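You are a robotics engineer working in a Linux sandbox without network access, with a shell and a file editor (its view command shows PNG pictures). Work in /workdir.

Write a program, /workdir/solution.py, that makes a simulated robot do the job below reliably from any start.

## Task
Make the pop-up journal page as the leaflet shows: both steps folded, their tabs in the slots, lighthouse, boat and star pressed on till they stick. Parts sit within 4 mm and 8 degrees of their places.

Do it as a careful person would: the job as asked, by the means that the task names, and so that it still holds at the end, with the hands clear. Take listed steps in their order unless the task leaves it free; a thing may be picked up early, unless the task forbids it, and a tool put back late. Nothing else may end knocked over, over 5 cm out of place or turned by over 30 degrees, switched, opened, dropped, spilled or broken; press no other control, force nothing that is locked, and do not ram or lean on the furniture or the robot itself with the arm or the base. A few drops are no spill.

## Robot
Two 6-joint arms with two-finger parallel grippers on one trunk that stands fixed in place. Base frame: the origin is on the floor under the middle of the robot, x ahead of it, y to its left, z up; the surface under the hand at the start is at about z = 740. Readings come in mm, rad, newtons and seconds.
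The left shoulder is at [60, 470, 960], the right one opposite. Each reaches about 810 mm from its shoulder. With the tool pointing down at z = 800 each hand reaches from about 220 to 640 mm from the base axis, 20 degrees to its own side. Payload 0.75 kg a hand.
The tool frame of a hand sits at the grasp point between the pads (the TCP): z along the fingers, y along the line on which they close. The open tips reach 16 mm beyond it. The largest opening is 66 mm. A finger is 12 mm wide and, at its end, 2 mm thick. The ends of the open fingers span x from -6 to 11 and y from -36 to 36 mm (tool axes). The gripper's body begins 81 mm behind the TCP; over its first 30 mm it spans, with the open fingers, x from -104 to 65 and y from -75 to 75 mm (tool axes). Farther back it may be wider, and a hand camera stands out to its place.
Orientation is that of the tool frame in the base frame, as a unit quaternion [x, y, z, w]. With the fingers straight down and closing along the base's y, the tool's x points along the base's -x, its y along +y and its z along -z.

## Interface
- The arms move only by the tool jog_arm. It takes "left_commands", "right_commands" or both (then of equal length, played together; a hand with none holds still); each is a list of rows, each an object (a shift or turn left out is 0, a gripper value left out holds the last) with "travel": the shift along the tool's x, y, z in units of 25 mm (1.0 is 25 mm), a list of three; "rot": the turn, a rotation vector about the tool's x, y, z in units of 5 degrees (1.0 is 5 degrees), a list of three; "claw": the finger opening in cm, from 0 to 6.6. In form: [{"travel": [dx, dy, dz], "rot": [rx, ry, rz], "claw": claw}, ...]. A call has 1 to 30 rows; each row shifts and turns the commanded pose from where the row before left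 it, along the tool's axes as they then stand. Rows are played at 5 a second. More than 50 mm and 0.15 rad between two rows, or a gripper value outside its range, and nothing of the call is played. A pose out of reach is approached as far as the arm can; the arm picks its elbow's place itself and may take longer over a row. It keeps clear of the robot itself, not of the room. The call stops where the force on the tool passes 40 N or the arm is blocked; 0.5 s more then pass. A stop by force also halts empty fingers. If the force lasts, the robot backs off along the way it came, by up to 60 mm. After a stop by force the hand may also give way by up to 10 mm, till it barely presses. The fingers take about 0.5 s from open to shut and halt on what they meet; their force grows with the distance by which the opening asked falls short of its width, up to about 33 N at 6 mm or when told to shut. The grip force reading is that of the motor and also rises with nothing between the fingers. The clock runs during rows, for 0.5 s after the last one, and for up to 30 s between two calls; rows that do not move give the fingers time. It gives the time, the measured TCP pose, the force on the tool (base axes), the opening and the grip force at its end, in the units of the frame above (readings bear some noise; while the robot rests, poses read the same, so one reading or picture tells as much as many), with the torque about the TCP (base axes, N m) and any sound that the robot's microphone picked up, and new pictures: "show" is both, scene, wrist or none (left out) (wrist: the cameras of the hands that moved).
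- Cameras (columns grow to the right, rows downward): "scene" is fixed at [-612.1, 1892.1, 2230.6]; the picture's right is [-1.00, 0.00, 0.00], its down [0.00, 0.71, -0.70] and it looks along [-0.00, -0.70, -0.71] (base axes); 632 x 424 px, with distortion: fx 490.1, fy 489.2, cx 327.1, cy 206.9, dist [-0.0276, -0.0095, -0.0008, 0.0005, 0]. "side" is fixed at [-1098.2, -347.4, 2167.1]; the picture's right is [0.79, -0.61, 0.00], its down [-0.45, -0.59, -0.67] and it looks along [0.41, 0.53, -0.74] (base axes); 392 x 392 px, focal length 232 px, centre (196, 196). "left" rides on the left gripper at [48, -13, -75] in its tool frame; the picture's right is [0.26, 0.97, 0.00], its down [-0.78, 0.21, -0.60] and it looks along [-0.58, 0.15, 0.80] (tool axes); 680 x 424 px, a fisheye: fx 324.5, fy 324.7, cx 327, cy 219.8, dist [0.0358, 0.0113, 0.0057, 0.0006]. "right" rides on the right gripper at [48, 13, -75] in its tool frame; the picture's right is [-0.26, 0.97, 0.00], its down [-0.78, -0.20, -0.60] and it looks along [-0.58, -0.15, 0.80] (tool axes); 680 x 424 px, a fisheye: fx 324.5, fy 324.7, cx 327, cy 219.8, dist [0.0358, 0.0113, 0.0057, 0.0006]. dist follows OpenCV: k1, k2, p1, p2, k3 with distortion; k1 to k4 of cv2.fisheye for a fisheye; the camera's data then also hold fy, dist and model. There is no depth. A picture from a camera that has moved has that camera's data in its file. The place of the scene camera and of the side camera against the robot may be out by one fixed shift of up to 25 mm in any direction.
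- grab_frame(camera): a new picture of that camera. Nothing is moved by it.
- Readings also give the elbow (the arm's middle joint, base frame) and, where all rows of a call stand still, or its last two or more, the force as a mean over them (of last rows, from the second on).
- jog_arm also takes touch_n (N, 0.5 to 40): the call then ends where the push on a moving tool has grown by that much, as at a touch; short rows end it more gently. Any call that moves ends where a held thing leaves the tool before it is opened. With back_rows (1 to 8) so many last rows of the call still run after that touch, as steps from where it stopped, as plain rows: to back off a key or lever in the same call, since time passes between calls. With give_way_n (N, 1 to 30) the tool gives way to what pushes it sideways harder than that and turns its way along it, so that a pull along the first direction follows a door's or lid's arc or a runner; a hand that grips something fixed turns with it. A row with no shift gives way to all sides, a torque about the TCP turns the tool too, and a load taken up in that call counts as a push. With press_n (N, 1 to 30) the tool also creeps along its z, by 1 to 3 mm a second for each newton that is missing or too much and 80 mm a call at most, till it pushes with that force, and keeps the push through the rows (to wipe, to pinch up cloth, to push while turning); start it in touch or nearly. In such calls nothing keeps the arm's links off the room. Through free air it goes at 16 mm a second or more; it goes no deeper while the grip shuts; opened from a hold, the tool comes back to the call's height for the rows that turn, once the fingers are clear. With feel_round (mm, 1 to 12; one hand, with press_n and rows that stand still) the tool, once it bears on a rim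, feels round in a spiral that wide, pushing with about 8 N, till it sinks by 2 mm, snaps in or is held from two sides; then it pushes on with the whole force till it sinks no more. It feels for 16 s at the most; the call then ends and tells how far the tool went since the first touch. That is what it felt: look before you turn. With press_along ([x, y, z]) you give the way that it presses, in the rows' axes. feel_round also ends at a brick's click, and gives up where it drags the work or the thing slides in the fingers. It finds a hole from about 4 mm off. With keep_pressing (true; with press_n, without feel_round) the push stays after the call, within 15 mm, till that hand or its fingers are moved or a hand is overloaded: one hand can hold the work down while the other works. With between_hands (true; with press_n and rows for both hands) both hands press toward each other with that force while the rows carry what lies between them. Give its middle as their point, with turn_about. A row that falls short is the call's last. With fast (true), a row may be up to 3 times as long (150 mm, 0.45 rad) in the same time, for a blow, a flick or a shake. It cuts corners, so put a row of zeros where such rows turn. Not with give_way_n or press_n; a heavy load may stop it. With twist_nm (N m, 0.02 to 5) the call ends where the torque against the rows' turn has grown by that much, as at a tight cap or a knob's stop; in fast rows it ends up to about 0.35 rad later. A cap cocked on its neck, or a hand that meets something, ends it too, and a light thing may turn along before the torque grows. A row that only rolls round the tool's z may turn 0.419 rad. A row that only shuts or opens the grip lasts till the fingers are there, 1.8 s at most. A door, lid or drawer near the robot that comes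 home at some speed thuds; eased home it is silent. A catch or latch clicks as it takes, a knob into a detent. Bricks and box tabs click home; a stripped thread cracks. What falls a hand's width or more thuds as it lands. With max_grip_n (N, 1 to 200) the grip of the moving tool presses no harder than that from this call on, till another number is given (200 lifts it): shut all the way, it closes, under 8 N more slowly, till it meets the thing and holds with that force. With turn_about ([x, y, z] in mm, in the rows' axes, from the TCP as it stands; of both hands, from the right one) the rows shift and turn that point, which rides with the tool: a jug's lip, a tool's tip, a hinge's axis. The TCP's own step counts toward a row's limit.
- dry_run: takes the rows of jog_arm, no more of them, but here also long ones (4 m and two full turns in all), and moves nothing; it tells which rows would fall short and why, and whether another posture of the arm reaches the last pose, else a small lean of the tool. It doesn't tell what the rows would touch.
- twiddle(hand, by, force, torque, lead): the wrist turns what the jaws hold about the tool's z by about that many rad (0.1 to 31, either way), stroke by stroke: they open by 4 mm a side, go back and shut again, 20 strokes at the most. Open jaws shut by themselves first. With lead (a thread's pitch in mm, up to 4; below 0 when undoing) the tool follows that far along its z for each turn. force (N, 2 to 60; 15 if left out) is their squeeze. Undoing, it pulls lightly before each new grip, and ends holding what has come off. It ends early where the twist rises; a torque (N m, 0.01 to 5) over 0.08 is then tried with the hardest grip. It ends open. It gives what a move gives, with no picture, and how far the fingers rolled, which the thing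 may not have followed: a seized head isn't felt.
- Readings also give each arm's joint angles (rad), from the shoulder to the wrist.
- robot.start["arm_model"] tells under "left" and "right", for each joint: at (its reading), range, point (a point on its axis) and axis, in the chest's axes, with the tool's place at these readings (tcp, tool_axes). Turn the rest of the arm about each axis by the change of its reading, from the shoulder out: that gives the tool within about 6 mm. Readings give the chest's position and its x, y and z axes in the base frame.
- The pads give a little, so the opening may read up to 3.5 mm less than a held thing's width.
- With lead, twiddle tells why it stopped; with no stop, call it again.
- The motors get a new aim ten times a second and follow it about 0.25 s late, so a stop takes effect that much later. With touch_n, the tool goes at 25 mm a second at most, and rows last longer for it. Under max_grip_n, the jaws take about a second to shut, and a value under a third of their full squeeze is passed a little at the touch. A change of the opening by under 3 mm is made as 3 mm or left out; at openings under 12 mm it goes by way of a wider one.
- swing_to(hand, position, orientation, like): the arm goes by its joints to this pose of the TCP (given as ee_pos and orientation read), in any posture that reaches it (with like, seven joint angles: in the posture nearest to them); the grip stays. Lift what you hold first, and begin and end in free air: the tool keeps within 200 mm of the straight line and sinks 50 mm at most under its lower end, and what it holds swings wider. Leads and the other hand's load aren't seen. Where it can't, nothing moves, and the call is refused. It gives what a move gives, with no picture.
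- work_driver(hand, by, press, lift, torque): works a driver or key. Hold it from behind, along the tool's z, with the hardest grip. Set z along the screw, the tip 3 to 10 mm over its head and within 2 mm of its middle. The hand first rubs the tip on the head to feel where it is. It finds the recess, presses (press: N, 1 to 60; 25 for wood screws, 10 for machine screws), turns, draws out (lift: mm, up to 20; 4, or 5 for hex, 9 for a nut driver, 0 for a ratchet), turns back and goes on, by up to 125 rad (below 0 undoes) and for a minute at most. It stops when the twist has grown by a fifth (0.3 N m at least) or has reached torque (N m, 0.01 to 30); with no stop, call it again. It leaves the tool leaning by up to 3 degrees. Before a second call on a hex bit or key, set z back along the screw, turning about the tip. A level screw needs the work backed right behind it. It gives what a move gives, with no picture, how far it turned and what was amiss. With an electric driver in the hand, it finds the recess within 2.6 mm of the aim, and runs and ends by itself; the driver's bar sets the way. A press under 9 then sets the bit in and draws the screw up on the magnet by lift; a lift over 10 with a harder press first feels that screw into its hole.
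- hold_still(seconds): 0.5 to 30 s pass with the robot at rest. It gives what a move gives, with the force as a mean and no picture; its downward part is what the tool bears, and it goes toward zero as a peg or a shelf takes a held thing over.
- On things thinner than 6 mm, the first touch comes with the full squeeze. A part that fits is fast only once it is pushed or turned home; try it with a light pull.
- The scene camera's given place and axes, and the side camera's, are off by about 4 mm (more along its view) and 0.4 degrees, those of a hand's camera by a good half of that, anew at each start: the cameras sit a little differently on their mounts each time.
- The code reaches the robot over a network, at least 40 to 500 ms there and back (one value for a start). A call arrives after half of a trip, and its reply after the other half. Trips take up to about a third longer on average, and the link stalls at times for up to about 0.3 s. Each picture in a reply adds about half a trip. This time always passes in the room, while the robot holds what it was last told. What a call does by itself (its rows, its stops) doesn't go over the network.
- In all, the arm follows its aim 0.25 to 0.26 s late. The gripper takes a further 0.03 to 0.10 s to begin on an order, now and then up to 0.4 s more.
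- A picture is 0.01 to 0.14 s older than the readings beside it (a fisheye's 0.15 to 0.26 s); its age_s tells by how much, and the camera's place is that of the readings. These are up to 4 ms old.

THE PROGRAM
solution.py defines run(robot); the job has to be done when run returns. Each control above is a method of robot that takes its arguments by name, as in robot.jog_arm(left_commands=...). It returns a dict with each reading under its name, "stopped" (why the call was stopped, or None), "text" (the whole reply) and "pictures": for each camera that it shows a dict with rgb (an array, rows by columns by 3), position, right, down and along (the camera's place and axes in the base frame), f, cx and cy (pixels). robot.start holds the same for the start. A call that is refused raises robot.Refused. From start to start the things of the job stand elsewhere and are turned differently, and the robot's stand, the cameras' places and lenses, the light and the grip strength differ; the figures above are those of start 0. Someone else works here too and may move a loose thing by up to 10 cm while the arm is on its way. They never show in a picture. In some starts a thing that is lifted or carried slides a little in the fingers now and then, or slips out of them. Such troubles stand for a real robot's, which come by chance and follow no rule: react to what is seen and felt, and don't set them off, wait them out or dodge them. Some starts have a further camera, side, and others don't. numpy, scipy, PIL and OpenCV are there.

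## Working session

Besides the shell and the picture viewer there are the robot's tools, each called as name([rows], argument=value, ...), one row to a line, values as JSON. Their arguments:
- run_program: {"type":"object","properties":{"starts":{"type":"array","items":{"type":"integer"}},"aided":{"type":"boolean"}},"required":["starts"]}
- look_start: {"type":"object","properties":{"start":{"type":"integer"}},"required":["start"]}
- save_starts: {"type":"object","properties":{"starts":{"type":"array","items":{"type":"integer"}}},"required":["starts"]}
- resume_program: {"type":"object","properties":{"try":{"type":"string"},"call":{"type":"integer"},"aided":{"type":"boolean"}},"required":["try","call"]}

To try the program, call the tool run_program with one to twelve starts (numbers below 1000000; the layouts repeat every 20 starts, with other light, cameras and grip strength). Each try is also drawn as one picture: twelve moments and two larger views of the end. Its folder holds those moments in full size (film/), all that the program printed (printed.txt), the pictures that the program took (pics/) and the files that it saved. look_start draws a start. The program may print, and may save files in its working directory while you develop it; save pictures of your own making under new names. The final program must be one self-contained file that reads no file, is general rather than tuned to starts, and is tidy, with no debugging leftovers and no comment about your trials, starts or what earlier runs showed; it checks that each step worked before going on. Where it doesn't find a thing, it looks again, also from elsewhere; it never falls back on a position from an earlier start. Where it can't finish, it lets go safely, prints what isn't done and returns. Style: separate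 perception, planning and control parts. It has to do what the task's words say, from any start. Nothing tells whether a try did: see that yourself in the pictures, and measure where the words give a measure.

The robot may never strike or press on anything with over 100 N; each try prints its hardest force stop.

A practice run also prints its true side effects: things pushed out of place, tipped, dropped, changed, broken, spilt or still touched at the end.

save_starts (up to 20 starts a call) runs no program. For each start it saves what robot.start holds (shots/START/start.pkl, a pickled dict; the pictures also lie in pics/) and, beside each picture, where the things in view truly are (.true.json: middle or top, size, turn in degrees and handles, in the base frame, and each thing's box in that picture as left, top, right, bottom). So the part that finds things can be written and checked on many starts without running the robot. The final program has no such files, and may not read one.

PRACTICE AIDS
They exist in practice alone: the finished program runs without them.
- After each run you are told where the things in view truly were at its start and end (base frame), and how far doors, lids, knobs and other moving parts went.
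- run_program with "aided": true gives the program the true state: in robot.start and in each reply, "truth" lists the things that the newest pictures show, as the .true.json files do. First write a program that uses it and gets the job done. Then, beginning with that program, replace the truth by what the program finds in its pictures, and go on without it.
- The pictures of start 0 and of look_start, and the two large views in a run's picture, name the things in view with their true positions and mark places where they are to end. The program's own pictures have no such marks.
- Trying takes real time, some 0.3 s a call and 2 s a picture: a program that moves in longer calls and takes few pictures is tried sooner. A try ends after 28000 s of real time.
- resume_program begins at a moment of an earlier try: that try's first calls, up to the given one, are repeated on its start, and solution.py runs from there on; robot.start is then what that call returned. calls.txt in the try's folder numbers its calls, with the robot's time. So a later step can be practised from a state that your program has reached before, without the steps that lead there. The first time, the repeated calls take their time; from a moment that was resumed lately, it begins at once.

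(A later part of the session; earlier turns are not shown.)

```bash
cd /workdir; cat src/e_control.py src/g_run.py
```

```text
# ======================================================================================
# Control
# ======================================================================================

ROW_SHIFT, ROW_TURN, CALL_ROWS = 25.0, math.radians(5), 30     # units and size of a jog_arm call
LEAST_ELBOW = 0.42              # rad; straighter than this the arm is at the end of its reach
LEAST_WRIST = 0.12
MOST_BIAS = vec(5, 5, 5, 0.025, 0.025, 0.025)
TABLE_Z = 750.0                 # about the page's height in the base frame


class Arm:
    """One arm, moved by the true pose of its fingertips in the kit frame."""

    def __init__(self, robot, hand, kit):
        self.robot, self.hand, self.partner = robot, hand, None
        self.side = 1.0 if hand == "left" else -1.0
        self.kinematics = Kinematics(robot.start, hand)
        self.clicks = 0
        self.ways = np.zeros(6)
        self.read(robot.start)
        self.command = self.read_pose       # what the robot has been told, in its own terms
        self.goal = self.q                  # the joint readings that are wanted
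        self.bias = np.zeros(6)             # what the commands lack beyond the servos' model
        self.push = np.zeros(3)             # the force that the fingertips are to exert
        seat = self.read_pose.inverse() @ Picture(robot.start["pictures"][hand]).read_pose
        self.calibration = Calibration(self.kinematics, kit, seat)
        self.home = kit                     # where this arm first found the page

    # ---- readings

    def read(self, reply):
        def value(name):
            return np.array(reply[f"{self.hand}_{name}"], float)

        self.read_pose = Pose(value("ee_pos"), Rotation.from_quat(value("orientation")).as_matrix())
        self.q = self.kinematics.joints_read(value("joint angles")[JOINTS], self.read_pose)
        self.force = value("contact_force")
        self.opening = float(value("grip_width"))
        self.reply = reply

    @property
    def tip(self):
        return self.calibration.tip(self.q, self.ways)

    @property
    def aim(self):
        """Where the fingertips are meant to be."""
        return self.calibration.tip(self.goal)

    @property
    def holds_card(self):
        """Whether the shut fingers have a card between them."""
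        return 0.15 < self.opening < 4

    @property
    def page(self):
        """How far the page has slid and turned since this arm was calibrated."""
        return flattened(self.home.inverse() @ self.calibration.kit())

    def expect_page(self, kit):
        """Takes in where the other arm has the page, if that is further off than the arms' errors explain."""
        slid = flattened(self.calibration.kit().inverse() @ kit)
        if np.linalg.norm(slid.p) > 35 or abs(yaw_of(slid)) > 12:
            self.calibration.move_kit(slid)

    # ---- paths, as lists of joint readings, one for each row

    def usable(self, q):
        low, high = self.kinematics.limits.T
        return (q is not None and q[2] > LEAST_ELBOW and q[4] > LEAST_WRIST
                and bool(np.all((q > low + 0.05) & (q < high - 0.05))))

    def posture(self, tip):
        """The joint readings for a pose of the fingertips, with the wrist bent the usual way."""
        seed = self.kinematics.rest.copy()
        seed[[1, 2, 3, 4]] = 0.5, 1.2, 0.0, 1.3
        for roll in (0.0, 2.0, -2.0):
            seed[5] = roll
            q = self.calibration.joints(tip, seed)
            if q is not None:
                if q[4] < 0:
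                    q[[3, 4, 5]] = q[3] + math.pi, -q[4], q[5] + math.pi
                q = self.calibration.joints(tip, (q + math.pi) % (2 * math.pi) - math.pi)
                if self.usable(q):
                    return q
        return None

    def room(self, tip, force=0.0):
        """How far the hand's command stays from the robot's body as the fingertips press down at a pose."""
        q = self.posture(tip)
        if q is None:
            raise Trouble(f"the {self.hand} arm can't reach {tip.p.round()}")
        corners = (self._command(q, 0, -force * Z) @ TIP).apply(HAND_CORNERS)
        return (corners[:, 0] - np.interp(corners[:, 2], *BODY_FRONT)).min()

    def line(self, tips, speed, spin=30.0, start=None):
        """A path straight through poses of the fingertips, at mm and degrees a second."""
        q = self.goal if start is None else start
        here, path = self.calibration.tip(q), []
        for tip in tips:
            change = tip.minus(here)
            rows = max(1, math.ceil(5 * max(np.linalg.norm(change[:3]) / speed,
                                            math.degrees(np.linalg.norm(change[3:])) / spin)))
            for k in range(1, rows + 1):
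                q = self.calibration.joints(here.nudged(change * k / rows), q)
                if not self.usable(q):
                    raise Trouble(f"the {self.hand} arm can't reach {tip.p.round()}")
                path.append(q)
            here = tip
        return path

    def sweep(self, q, start=None):
        """A path on which the joints turn evenly to q."""
        start = self.goal if start is None else start
        poses = [self.kinematics.pose(start + (q - start) * k / 10) for k in range(11)]
        steps = np.array([b.minus(a) for a, b in zip(poses, poses[1:])])
        rows = math.ceil(10 * max(np.linalg.norm(steps[:, :3], axis=1).max() / 25,
                                  np.linalg.norm(steps[:, 3:], axis=1).max() / 0.11, 0.1))
        return [start + (q - start) * k / rows for k in range(1, rows + 1)]

    # ---- playing paths

    def _command(self, q, ways=0, push=(0, 0, 0)):
        tool, points, axes = self.kinematics.chain(q)
        torques = 1e-3 * np.cross(axes, tool.apply(TIP.p) - points) @ self.calibration.kit().R @ push
        return self.kinematics.pose(q + Servos.lead(self.kinematics.weight_torques(q), ways, torques)).nudged(self.bias)

    def commands(self, path, push):
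        """What to tell the robot for a path, over which the fingertips' push changes evenly to the one given."""
        commands, reached = [], self.goal.copy()
        for k, q in enumerate(path, 1):
            moving = np.abs(q - reached) > 5e-4
            self.ways[moving], reached[moving] = np.sign(q - reached)[moving], q[moving]
            commands.append(self._command(q, self.ways, self.push + (push - self.push) * k / len(path)))
        self.goal, self.push = path[-1], push
        return commands

    def _row(self, command, opening):
        local = self.command.inverse() @ command
        self.command = command
        row = {"travel": (local.p / ROW_SHIFT).tolist(), "rot": (rotvec_of(local.R) / ROW_TURN).tolist()}
        return row if opening is None else {**row, "claw": opening / 10}

    def play(self, commands, openings=(), **options):
        """Plays commanded poses, with the openings that go with the first of them."""
        waiting = list(zip_longest(commands, openings))
        while waiting:
            rows = [self._row(*entry) for entry in waiting[:CALL_ROWS]]
            reply = self.robot.jog_arm(**{f"{self.hand}_commands": rows}, **options)
            self.read(reply)
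            self.clicks += "click" in str(reply.get("heard"))
            reason = reply["stopped"] or next((reply[key] for key in reply if "out of reach" in key), None)
            played = len(rows)
            if reason:
                self.command = self._command(self.q)
                self.partner.take_up(reply)
                if "left the tool" not in reason:
                    self.goal, self.push = self.q, np.zeros(3)
                    raise Trouble(f"the {self.hand} arm was stopped: {reason}")
                played = int(re.search(r"row (\d+)", reason).group(1)) - 1
            waiting = waiting[played:]

    def take_up(self, reply):
        """A stop of the other arm also halts this one where it is: it takes up its push again."""
        self.read(reply)
        self.command = self._command(self.q)
        if self.push.any():
            self.follow([self.goal], self.push)

    def wait(self, rows=1, **options):
        self.play([self.command] * rows, **options)

    def follow(self, path, push=(0, 0, 0), opening=None, evenly=False, free=False, **options):
        """Plays a path, going to an opening at once or evenly along it.

        In free air the arm learns its bias from where it comes to rest.
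        """
        commands, openings = self.commands(path, vec(*push)), [] if opening is None else [opening]
        if evenly:
            openings = np.linspace(min(self.opening, FULL_OPENING), opening, len(path) + 1)[1:].tolist()
        self.play(commands + commands[-1:], openings, **options)
        if free:
            miss = np.clip(self.kinematics.pose(self.goal).minus(self.read_pose), -MOST_BIAS, MOST_BIAS)
            self.bias = np.clip(self.bias + 0.5 * miss, -MOST_BIAS, MOST_BIAS)

    def restart(self):
        """Tells the robot anew where the hand is to be, so that its command is known."""
        pose = self.read_pose.shifted((0, 0, 10))
        self.read(self.robot.swing_to(hand=self.hand, position=pose.p.tolist(),
                                      orientation=Rotation.from_matrix(pose.R).as_quat().tolist()))
        self.command, self.goal, self.push = pose, self.q, np.zeros(3)

    def settle(self, within=1.0, axes=(1, 1, 1), tries=8):
        """Makes up, in free air, for what the last move fell short or overshot by."""
        aim, goal = self.aim, self.goal
        for k in range(tries):
            if np.linalg.norm((self.tip.p - aim.p) * axes) < within * (1 + k / tries):
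                return
            self.goal = self.q
            self.follow([goal], free=True)

    def move(self, *tips, speed=80.0, spin=30.0, **options):
        self.follow(self.line(tips, speed, spin), **options)

    def swing(self, tip, **options):
        q = self.posture(tip)
        if q is None:
            raise Trouble(f"the {self.hand} arm can't reach {tip.p.round()}")
        self.follow(self.sweep(q), free=True, **options)

    def grip(self, opening, force=None):
        options = {} if force is None else {"max_grip_n": force}
        self.play([self.command] * 2, [opening], **options)

    # ---- the hand's camera

    def snap(self):
        """A picture at rest, placed by the calibration."""
        before = self.q
        self.wait(show="wrist")
        if np.abs(self.q - before).max() > 2.5e-3:
            self.wait(2, show="wrist")
        picture = Picture(self.reply["pictures"][self.hand])
        picture.pose = self.calibration.camera(self.q, self.ways)
        return picture

    def look(self, flat_steps, slid=3.0, least_support=45):
        """A picture at rest.  If the page's edges show well in it, they place it and renew the page's place."""
        picture = self.snap()
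        spread = self.calibration.camera_spread(self.q) + slid * SLIDE
        fit = locate(picture, flat_steps, 3 * spread)
        if fit.support >= least_support and fit.crosswise_support >= 12:
            moved = np.abs(fit.pose.minus(picture.pose) / spread)[SLIDE > 0].max() > 4
            self.calibration.loosen(100.0 if moved else slid)
            self.calibration.add(self.q, self.ways, fit)
            picture.pose, picture.shows_page = self.calibration.camera(self.q, self.ways), True
        return picture

    def find_fingers(self, picture):
        fit = fit_camera(picture, self.calibration.camera_seat(), finger_edges(self.opening), (16, 10, 6, 3, 2),
                         Calibration.SPREAD[Calibration.SEAT])
        if fit.support >= 40:
            self.calibration.add_seat(fit)


def run(robot):
    job = Job(robot)
    stages = [("finding the page", job.calibrate), ("the tall step", lambda: job.fold(TALL)),
              ("the low step", lambda: job.fold(LOW)), ("the lighthouse", lambda: job.mount_cutout(LIGHTHOUSE)),
              ("the boat", lambda: job.mount_cutout(BOAT)), ("the star", job.mount_star)]
    failures = (Trouble, robot.Refused, np.linalg.LinAlgError)
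    try:
        while stages:
            stages[0][1]()
            stages.pop(0)
        print("The page is done.")
    except failures as failure:
        print(f"Stopped: {failure}.  Not done: {', '.join(name for name, _ in stages)}.")
    for arm in job.arms.values():
        try:
            job.let_go(arm)
        except failures as failure:
            print(f"The {arm.hand} hand is not clear: {failure}.")
```

```bash
cd /workdir; cat dev/dbg.py dev/stub.py dev/g2.py dev/mk.sh dev/ed.py; for f in x s t f c; do echo "--- $f"; cat dev/$f.sh; done; cat src/b_vision2.py
```

```text
import pickle, os, time, inspect, builtins
np.set_printoptions(precision=1, suppress=True, linewidth=200)
NAMES={'lighthouse':'gummed lighthouse cutout','boat':'gummed boat cutout','star':'gummed paper star'}
class Rec:
    def __init__(s, robot): s.robot=robot; s.start=robot.start; s.Refused=robot.Refused; s.log=[]; s.n=0; s.last=robot.start
    def __getattr__(s, name):
        def call(**kw):
            r=getattr(s.robot,name)(**kw); s.n+=1; s.last=r; return r
        return call
_out=[]; _pics=[]; CALL0=0; WATCH=[None]
def note(*a): _out.append(re.sub(r'\[ +','[',re.sub(r' +',' ',' '.join(str(x) for x in a))).replace('.0,',',').replace('.0]',']').replace('. ',' ').replace('.]',']'))
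def things(r): return {t['name']:t for t in r.get('truth') or []}
def folds_of(r,step): return [things(r).get(f'pop-up page {step.name} {p}',{}).get('now') for p in ('back','top','face')]
def where():
    return next((f'{f.function}:{f.lineno-JOB_LINE}' for f in inspect.stack(0) if isinstance(f.frame.f_locals.get('self'),Job) and f.function not in('travel','rise','park','look','view','view_step','g')),'')
def true_part(T,part):
    pg=T['pop-up page']; t=T[NAMES[part.name]]; P=Pose(pg['centre'],about(Z,pg['yaw']+90))
    c=P.inverse().apply(t['centre'])-(0,0,.8); R=about(Z,t['yaw']-pg['yaw'])
    if part is STAR: return Pose(c,R@about(X,t['tilt']))
    R=R@about(Y,90-t['tilt']); return Pose(c-R@Z*t['size'][1]/2,R)
def seen(r):
    T=things(r); out=[]; pg=T.get('pop-up page')
    if pg: out.append('pg%d,%d,%d'%(*pg['centre'][:2],pg['yaw']+90))
    w=WATCH[0]
    if isinstance(w,Step):
        f=folds_of(r,w)
        if None not in f: c=w.corners(f); out+=[np.round(f).astype(int),'tab',(c[3]+3*in_xz(sum(f)))[[0,2]]]
    elif isinstance(w,Part) and pg and NAMES[w.name] in T:
        t=T[NAMES[w.name]]; out+=[true_part(T,w).p,'yaw',t['yaw']-pg['yaw'],'tilt',t['tilt']]
        if w.step and None not in folds_of(r,w.step): out.append(np.round(folds_of(r,w.step)).astype(int))
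    return out
_play=Arm.play
def play(a,commands,openings=(),**o):
    n0=a.clicks
    try: _play(a,commands,openings,**o)
    finally: note('#%d'%(a.robot.n+CALL0),where(),a.hand[0],a.tip.p.round(),'m',a.tip.p-a.aim.p,'w',a.opening,'g%.0f'%a.reply[a.hand+'_grip_force'],*seen(a.reply),*([a.reply['heard']] if a.reply.get('heard') else []),*(['STOP '+a.reply['stopped'][:50]] if a.reply['stopped'] else []))
Arm.play=play
_snap=Arm.snap
def _slim():
    for e in _pics:
        if 'pic' in e: p=e.pop('pic'); e['pose']=(p.pose.p,p.pose.R)
def snap(a):
    _slim(); p=_snap(a); n=a.robot.n+CALL0; cv2.imwrite('p%03d.png'%n,p.rgb[::-1,::-1,::-1].astype(np.uint8))
    d=a.reply['pictures'][a.hand]; _pics.append(dict(n=n,where=where(),hand=a.hand,data=dict(d),truth=a.reply.get('truth'),pic=p,opening=a.opening)); return p
Arm.snap=snap
_look=Arm.look
_locate=locate; FIT=[None]
def locate(*a,**k): FIT[0]=_locate(*a,**k); return FIT[0]
def look(a,*x,**k):
    before=a.calibration.kit(); r=_look(a,*x,**k); d=(before.inverse()@a.calibration.kit()).minus(Pose()); f=FIT[0]
    note('   look' if r.shows_page else 'LOOK FAILED',f.support,f.crosswise_support,'page moved' if r.shows_page and np.abs(d[:2]).max()<8 else 'JUMP',d[:3],np.degrees(d[5:])); return r
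Arm.look=look
def dump():
    open('notes.txt','w').write('\n'.join(_out)+'\n')
    _slim()
    pickle.dump(_pics,open('pics.pkl','wb'))
JOB_LINE=Job.__init__.__code__.co_firstlineno-8
_run=run
def run(robot):
    robot=Rec(robot)
    try: body(robot)
    except Exception as e:
        import traceback; note(traceback.format_exc()[-900:]); print(repr(e))
    finally: dump()
def checkpoint(name,job):
    robot=job.robot
    class P(pickle.Pickler):
        def persistent_id(s,o): return 'robot' if o is robot else o.name if isinstance(o,(Step,Part)) else None
        def reducer_override(s,o):
            if isinstance(o,type) and o.__name__ in globals() and globals()[o.__name__] is o and o.__module__==__name__: return (eval,('__import__("builtins")._G["%s"]'%o.__name__,))
            return NotImplemented
    with open(name+'.ck','wb') as f: P(f).dump((robot.n+CALL0,job))
    note('checkpoint',name,robot.n+CALL0)
def restore(run,name,robot):
    global CALL0
    builtins._G=globals()
    class U(pickle.Unpickler):
        def persistent_load(s,p): return {'robot':robot,**{o.name:o for o in(TALL,LOW,LIGHTHOUSE,BOAT,STAR)}}[p]
    CALL0,job=U(open(f'/workdir/runs/{run}/{name}.ck','rb')).load()
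    return job
def _logged(f):
    def g(picture,*a,**k):
        pose,share=f(picture,*a,**k); part=a[0] if isinstance(a[0],Part) else STAR; T={t['name']:t for t in _pics[-1]['truth'] or []}
        t=true_part(T,part) if 'pop-up page' in T and NAMES[part.name] in T else None
        note('SEE',where().split(':')[0],part.name[:4],pose.apply(part.middle),round(yaw_of(pose),1),'sh',round(share,2),*(['err',pose.apply(part.middle)-t.apply(part.middle),round(yaw_of(pose)-yaw_of(t),1)] if t else [])); return pose,share
    return g
see_star,see_cutout,see_held_cutout=map(_logged,(see_star,see_cutout,see_held_cutout))
_see_step=see_step
def see_step(picture,step,*a):
    f,s=_see_step(picture,step,*a); t=folds_of(_pics[-1],step); note('SEE',where().split(':')[0],step.name[:4],f.round(),round(s,2),'true',None if None in t else np.round(t)); return f,s
def _stage(name):
    f=getattr(Job,name)
    def g(job,*a):
        w=[x for x in a if isinstance(x,(Step,Part))]; WATCH[0]=w[0] if w else STAR if 'star' in name else WATCH[0]
        job.args=a; checkpoint(name+('.'+WATCH[0].name.split()[0] if WATCH[0] else ''),job); return f(job,*a)
    setattr(Job,name,g)
for _n in ('fold','raise_strip','push_over','latch','make_room','mount_cutout','stand_cutout','press_cutout','take_star','lay_star','press_star'): _stage(_n)
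_room=Arm.room
def room(a,*x):
    r=_room(a,*x); note('   room',a.hand,x[0].p.round(),round(r,1)); return r
Arm.room=room
_print=print
def print(*a): note('PRINT',*a); _print(*a)
def rest(job,k):
    for f in [lambda:job.fold(TALL),lambda:job.fold(LOW),lambda:job.mount_cutout(LIGHTHOUSE),lambda:job.mount_cutout(BOAT),job.mount_star][k:]: f()
    for a in job.arms.values(): job.let_go(a)
def moved(arm,part,p0):
    T=things(arm.reply); return np.linalg.norm(true_part(T,part).apply(part.middle)-p0)
def body(robot):
    job=Job(robot); job.calibrate()
    try: rest(job,0)
    except Trouble as e:
        print('Stopped',e)
        for a in job.arms.values(): job.let_go(a)
        return
    print('The page is done.')
    extra=int(abs(robot.start['left_ee_pos'][0]*10))%2
    for part in (LIGHTHOUSE,BOAT):
        st=part.step; arm=job.arms[st.side]; WATCH[0]=part; s=st.side
        c=job.view_cutout(part,Pose(part.place))
        if extra:
            global SQUEEZE
            SQUEEZE=200; _w=Arm.wait
            Arm.wait=lambda a,rows=1,**o:_w(a,90 if rows==18 else rows,**o)
            job.press_cutout(part,c); Arm.wait=_w
            c=job.view_cutout(part,Pose(part.place))
        hw,top=(21,76) if part is LIGHTHOUSE else (34,50.7)
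        z=st.height+6; p0=true_part(things(arm.reply),part).apply(part.middle)
        touch=Pose(c.apply((0,s*(hw+2.3+0.42*(top-z)),z)),hand_axes(0,0))
        job.travel(arm,touch.shifted((0,12*s,25)),z=125,opening=0)
        job.hold(arm.partner,hold_pose(st,part.place[0],-104*s,41))
        arm.move(touch.shifted(6*s*Y),speed=30,free=True); arm.settle()
        arm.move(touch,speed=8); out=[]
        for f in (0.5,1,1.5,2,3,4,6,9):
            arm.follow([arm.goal]*4,push=-f*s*Y); arm.wait(2)
            d=moved(arm,part,p0); pg=things(arm.reply)['pop-up page']
            out.append('%.1fN:tip%.0f,part%.0f,yaw%d'%(f,(touch.p-arm.tip.p)[1]*s,d,pg['yaw']+90))
            if d>3.5 or (touch.p-arm.tip.p)[1]*s>14: break
        note('STICK',part.name,'extra' if extra else 'plain',*out)
        arm.follow([arm.goal]*3); arm.move(touch.shifted((0,20*s,0)),speed=20); job.park(arm); job.unhold(arm.partner)
#!/bin/bash
cd /workdir; cat src/[a-g]_*.py dev/dbg.py dev/stub.py dev/$1 > solution.py; python3 -m py_compile solution.py
def sub(f,a,b,new):
    f='/workdir/'+f; s=open(f).read(); i=s.index(a); j=s.index(b,i) if b else len(s); open(f,'w').write(s[:i]+new+s[j:])
def rep(f,a,b):
    f='/workdir/'+f; s=open(f).read(); assert s.count(a)==1,(s.count(a),a); open(f,'w').write(s.replace(a,b))
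--- x
#!/bin/bash
# last line of each run of calls from one program line
/workdir/dev/v.sh "$@" | awk '/^#/{k=$2; if(k!=p&&l!="")print l; p=k; l=$0; next}{if(l!="")print l; l=""; p=""; print}END{print l}' | sed -E 's/^#//; s/:[0-9]+ / /; s/ m \[[^]]*\]//' | grep -v '^ *File\|~~\|^ try\|^ stages\|^ (getattr\|Traceback' | cut -c1-125
--- s
#!/bin/bash
# key lines of a run: dev/s.sh 054_start3
d=/workdir/runs/$1
grep -n 'SEE\|STOP\|Trouble\|shape' $d/notes.txt | grep -v 'File\|raise ' | awk -F: '{sub(/^[0-9]+:/,""); print}' | sed -E 's/ m \[[^]]*\]//; s/:[0-9]+ / /; s/ w [0-9.]+//' | awk '/shape/{l=$0; next}{if(l!="")print l; l=""; print}END{if(l!="")print l}' | cut -c1-130
--- t
#!/bin/bash
# tuck lines: dev/t.sh RUNDIR
grep 'tuck_in\|^SEE \(latch\|push\)' /workdir/runs/$1/notes.txt | grep -v checkpoint | sed -E 's/ pg[-0-9,]+//; s/tuck_in:[0-9]+ //; s/^#//' | grep -v '^[0-9]* . \[[-0-9 ]* \(1[0-3][0-9]\|[89][0-9]\)\] m' | cut -c1-100
--- f
#!/bin/bash
# folding lines: dev/f.sh RUNDIR
grep ' crease:\| push_over:\| tuck_in:\|^SEE \(latch\|push\)\|Trouble' /workdir/runs/$1/notes.txt | sed -E 's/ pg[-0-9,]+//; s/^#//' | awk '/crease|^SEE|Trouble/{print;next} {split($0,a,"]"); n=split(a[1],b," "); if (b[n]+0<60) print}' | sed -E 's/ (crease|push_over|tuck_in):[0-9]+ / /; s/ g0//' | cut -c1-90
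--- c
#!/bin/bash
# cutout release lines: dev/c.sh RUNDIR
grep 'stand_cutout:\|shear_off:\|SEE view_cut' /workdir/runs/$1/notes.txt | sed -E 's/ pg[-0-9,]+//; s/(stand_cutout|shear_off):[0-9]+ //; s/^#//; s/ g[0-9]+//; s/yaw //; s/tilt /t/; s/ err.*//' | awk '/^SEE/{if(!s)print; s=1; next}{s=0; print}' | cut -c1-100


# ---- outlines of the parts and the steps

WARMER, BLUER = vec(0, 1, -0.5), vec(-0.4, -1, -0.3)    # how a cutout and the star differ in tone from what is round them


def pieces(corners, length=9.0):
    """A chain of corners, cut into short lines."""
    corners, lines = np.asarray(corners, float), []
    for a, b in zip(corners[:-1], corners[1:]):
        cuts = np.linspace(a, b, math.ceil(np.linalg.norm(b - a) / length) + 1)
        lines += zip(cuts[:-1], cuts[1:])
    return lines


def contrasts(picture, lines, blur, tint):
    """How much more of the tint there is left of each line than right of it; with no tint, how much the sides differ."""
    ends = picture.project(lines).astype(np.float32)
    along = ends[..., 1, :] - ends[..., 0, :]
    across = unit(along + 1e-4)[..., None, ::-1] * np.float32([blur, -blur])
    points = ends[..., :1, :] + along[..., None, :] * np.linspace(0.1, 0.9, 5, dtype=np.float32)[:, None]
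    left, right = (cv2.remap(picture.tones(blur), (points + side * across).reshape(len(lines), -1, 2), None,
                             cv2.INTER_LINEAR, borderMode=cv2.BORDER_REPLICATE) for side in (1, -1))
    difference = (left - right).reshape(*lines.shape[:2], 5, 3).mean(axis=2)
    return (np.linalg.norm(difference, axis=-1) if tint is None else difference @ tint) * picture.inside(ends).all(axis=-1)


def trace(picture, outline, start, spread, coarsest, tint=None):
    """Searches about start for the values at which outline(values) best lies on colour edges.

    A population of guesses is bred while the picture, blurred by coarsest px at first, gets sharper; that is
    repeated till the best result has come up twice.  Returns it and the share of the outline that is on an edge.
    """
    random, start, spread = np.random.default_rng(0), vec(*start), vec(*spread)
    weights = np.linalg.norm(np.diff(picture.project(outline(start[None])[0]), axis=1)[:, 0], axis=1) + 8
    weights /= weights.sum()

    def breed():
        guesses = random.normal(size=(3000, len(start)))
        for blur, scatter in zip(np.repeat(np.geomspace(coarsest, 1.2, 5), 6), np.geomspace(0.3, 0.01, 30)):
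            contrast = contrasts(picture, outline(start + guesses * spread), blur, tint)
            costs = 0.01 * (guesses ** 2).sum(axis=1) - np.arcsinh(contrast / 0.1) @ weights
            order = np.argsort(costs)
            best = guesses[order[:40]]
            a, b, c = best[random.integers(len(best), size=(3, 360))]
            guesses = np.vstack([best, a + 0.6 * (b - c) + scatter * random.normal(size=a.shape)])
        return costs[order[0]], start + best[0] * spread, float((contrast[order[0]] > 0.07) @ weights)

    results = [breed()]
    while len(results) < 2 or (len(results) < 6 and results[1][0] > results[0][0] + 0.02):
        results = sorted(results + [breed()], key=lambda result: result[0])
    return results[0][1:]


def trace_part(picture, lines, tint, guess, spread, coarsest=4.0, pivot=(0, 0, 0)):
    """The pose of a stiff thing with these lines, and how surely it is seen.

    The guess is good to about spread: mm along and degrees about its own axes, at the pivot.
    """
    lines, guess = np.array(lines) - pivot, guess @ Pose(pivot)

    def outline(values):
        turns = Rotation.from_rotvec(values[:, 3:], degrees=True).as_matrix()
        return guess.apply((lines.reshape(-1, 3) @ turns.transpose(0, 2, 1) + values[:, None, :3])).reshape(-1, *lines.shape)

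    values, share = trace(picture, outline, np.zeros(6), spread, coarsest, tint)
    return guess @ Pose(values[:3], turn(np.radians(values[3:]))) @ Pose(-vec(*pivot)), share


def cutout_lines(part, eye, with_rim=False):
    """A cutout's silhouette from a point in front of it, in its frame; with_rim, also the front edge of its rim."""
    ring = [vec(0, -y, z) for y, z in part.profile] + [vec(0, y, z) for y, z in part.profile[::-1] if y]
    sides = list(zip(ring, ring[1:] + ring[:1]))
    depths = [X * CARD / 2 * np.sign((eye - a) @ np.cross(X, b - a)) for a, b in sides]
    lines = []
    for (a, b), depth, before in zip(sides, depths, depths[-1:] + depths):
        lines += pieces([a + before, a + depth, b + depth])
        if with_rim and depth[0] > 0:
            lines += pieces([b - depth, a - depth])
    return lines


def star_lines(up_to):
    """The edges of the star's two squares, as far as they lie right of a line across it."""
    def at(degrees, radius, z):
        return about(Z, degrees) @ vec(radius, 0, z)

    notch = STAR_POINT * math.cos(math.radians(45)) / math.cos(math.radians(22.5))
    lines = pieces([at(degrees, STAR_POINT, 0.6) for degrees in range(45, 406, 90)], 11)
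    for degrees in range(0, 360, 90):
        lines += pieces([at(degrees - 22.5, notch, 0), at(degrees, STAR_POINT, 0), at(degrees + 22.5, notch, 0)], 13)
    return np.array([line for line in lines if max(line[0][1], line[1][1]) < up_to])


def see_cutout(picture, part, guess, spread, in_holder=False):
    """A cutout from in front.  Its holder hides its foot; on the page the lower end of its colours stands out most."""
    lines = [(a, b) for a, b in cutout_lines(part, guess.inverse().apply(picture.pose.p)) if min(a[2], b[2]) > 10]
    if not in_holder:
        y, z = part.coloured_foot
        lines += pieces([(-CARD / 2, y, z), (-CARD / 2, -y, z)], 6)
    return trace_part(picture, lines, WARMER, guess, spread)


def see_held_cutout(picture, part, guess):
    """A cutout in the fingers, by what shows of it, nearly edge on, under their tips."""
    eye, tip = guess.inverse().apply(picture.pose.p), vec(0, part.step.side * (TIP_HALF + 3), part.grip_z)
    under = part.step.side * np.cross(X, tip - eye)
    lines = [(a, b) for a, b in cutout_lines(part, eye, with_rim=part is LIGHTHOUSE) if min((a - eye) @ under, (b - eye) @ under) > 0]
    return trace_part(picture, lines, WARMER, guess, (1, 4, 1.2, 3, 1.5, 1.5), 2.5, (0, 0, part.grip_z))


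def see_star(picture, guess, spread, bend=(0, 0.1), up_to=math.inf, tint=BLUER):
    """The star's pose if it were stretched out from its far point along its middle third, and how surely it is seen.

    The guess is good to about spread; the far third droops by bend: so many degrees, give or take so many.
    """
    lines, point = star_lines(up_to) + STAR_POINT * Y, guess @ Pose(-STAR_POINT * Y)
    far = np.minimum(lines[..., 1], STAR_POINT - STAR_BENDS).reshape(-1, 1)

    def outline(values):
        droop = np.radians(values[:, None, 6:])
        bent = lines.reshape(-1, 3) + far * ((np.cos(droop) - 1) * Y + np.sin(droop) * Z)
        turns = Rotation.from_rotvec(values[:, 3:6], degrees=True).as_matrix()
        return point.apply(bent @ turns.transpose(0, 2, 1) + values[:, None, :3]).reshape(-1, *lines.shape)

    values, share = trace(picture, outline, (0,) * 6 + bend[:1], spread + bend[1:], 4.0, tint)
    return point @ Pose(values[:3], turn(np.radians(values[3:6]))) @ Pose(STAR_POINT * Y), share


def see_waiting(picture, part, guess, doubt):
    """A part in its holder, within about doubt mm of the guess."""
    if part is STAR:
        return see_star(picture, guess, (doubt, doubt, 1.0, 1, 1, 3 + doubt / 5), tint=None if doubt < 10 else BLUER)
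    return see_cutout(picture, part, guess, (doubt, doubt, 0.5, 1, 3, 1 + doubt / 5), in_holder=True)


CREASED = (65, 55, 45), (15, 15, 18)    # the angles of a strip's creases in three states, and how far its panels may stray
SPRUNG = (78, 65, 45), (15, 20, 22)
LATCHED = (88, 91, 90), (5, 1, 5)


def see_step(picture, step, start, spread):
    """The angles of a strip's three creases, and how surely they are seen."""
    cuts = np.linspace(0, 1, 5)[:, None]
    across = np.linspace(-1, 1, 6)[:, None] * step.half_width * step.side * Y

    def outline(headings):
        corners = step.corners(np.diff(headings, prepend=0))
        panels = corners[:, :-1, None] + cuts * np.diff(corners, axis=1)[:, :, None]
        chains = [panels + across[-1], panels[:, 1:2] + across[0], corners[:, 1:3, None] + across]
        return np.concatenate([np.stack([chain[:, :, :-1], chain[:, :, 1:]], axis=3).reshape(len(headings), -1, 2, 3)
                               for chain in chains], axis=1)

    headings, share = trace(picture, outline, np.cumsum(start), spread, 5.0)
    return np.diff(headings, prepend=0), share
```

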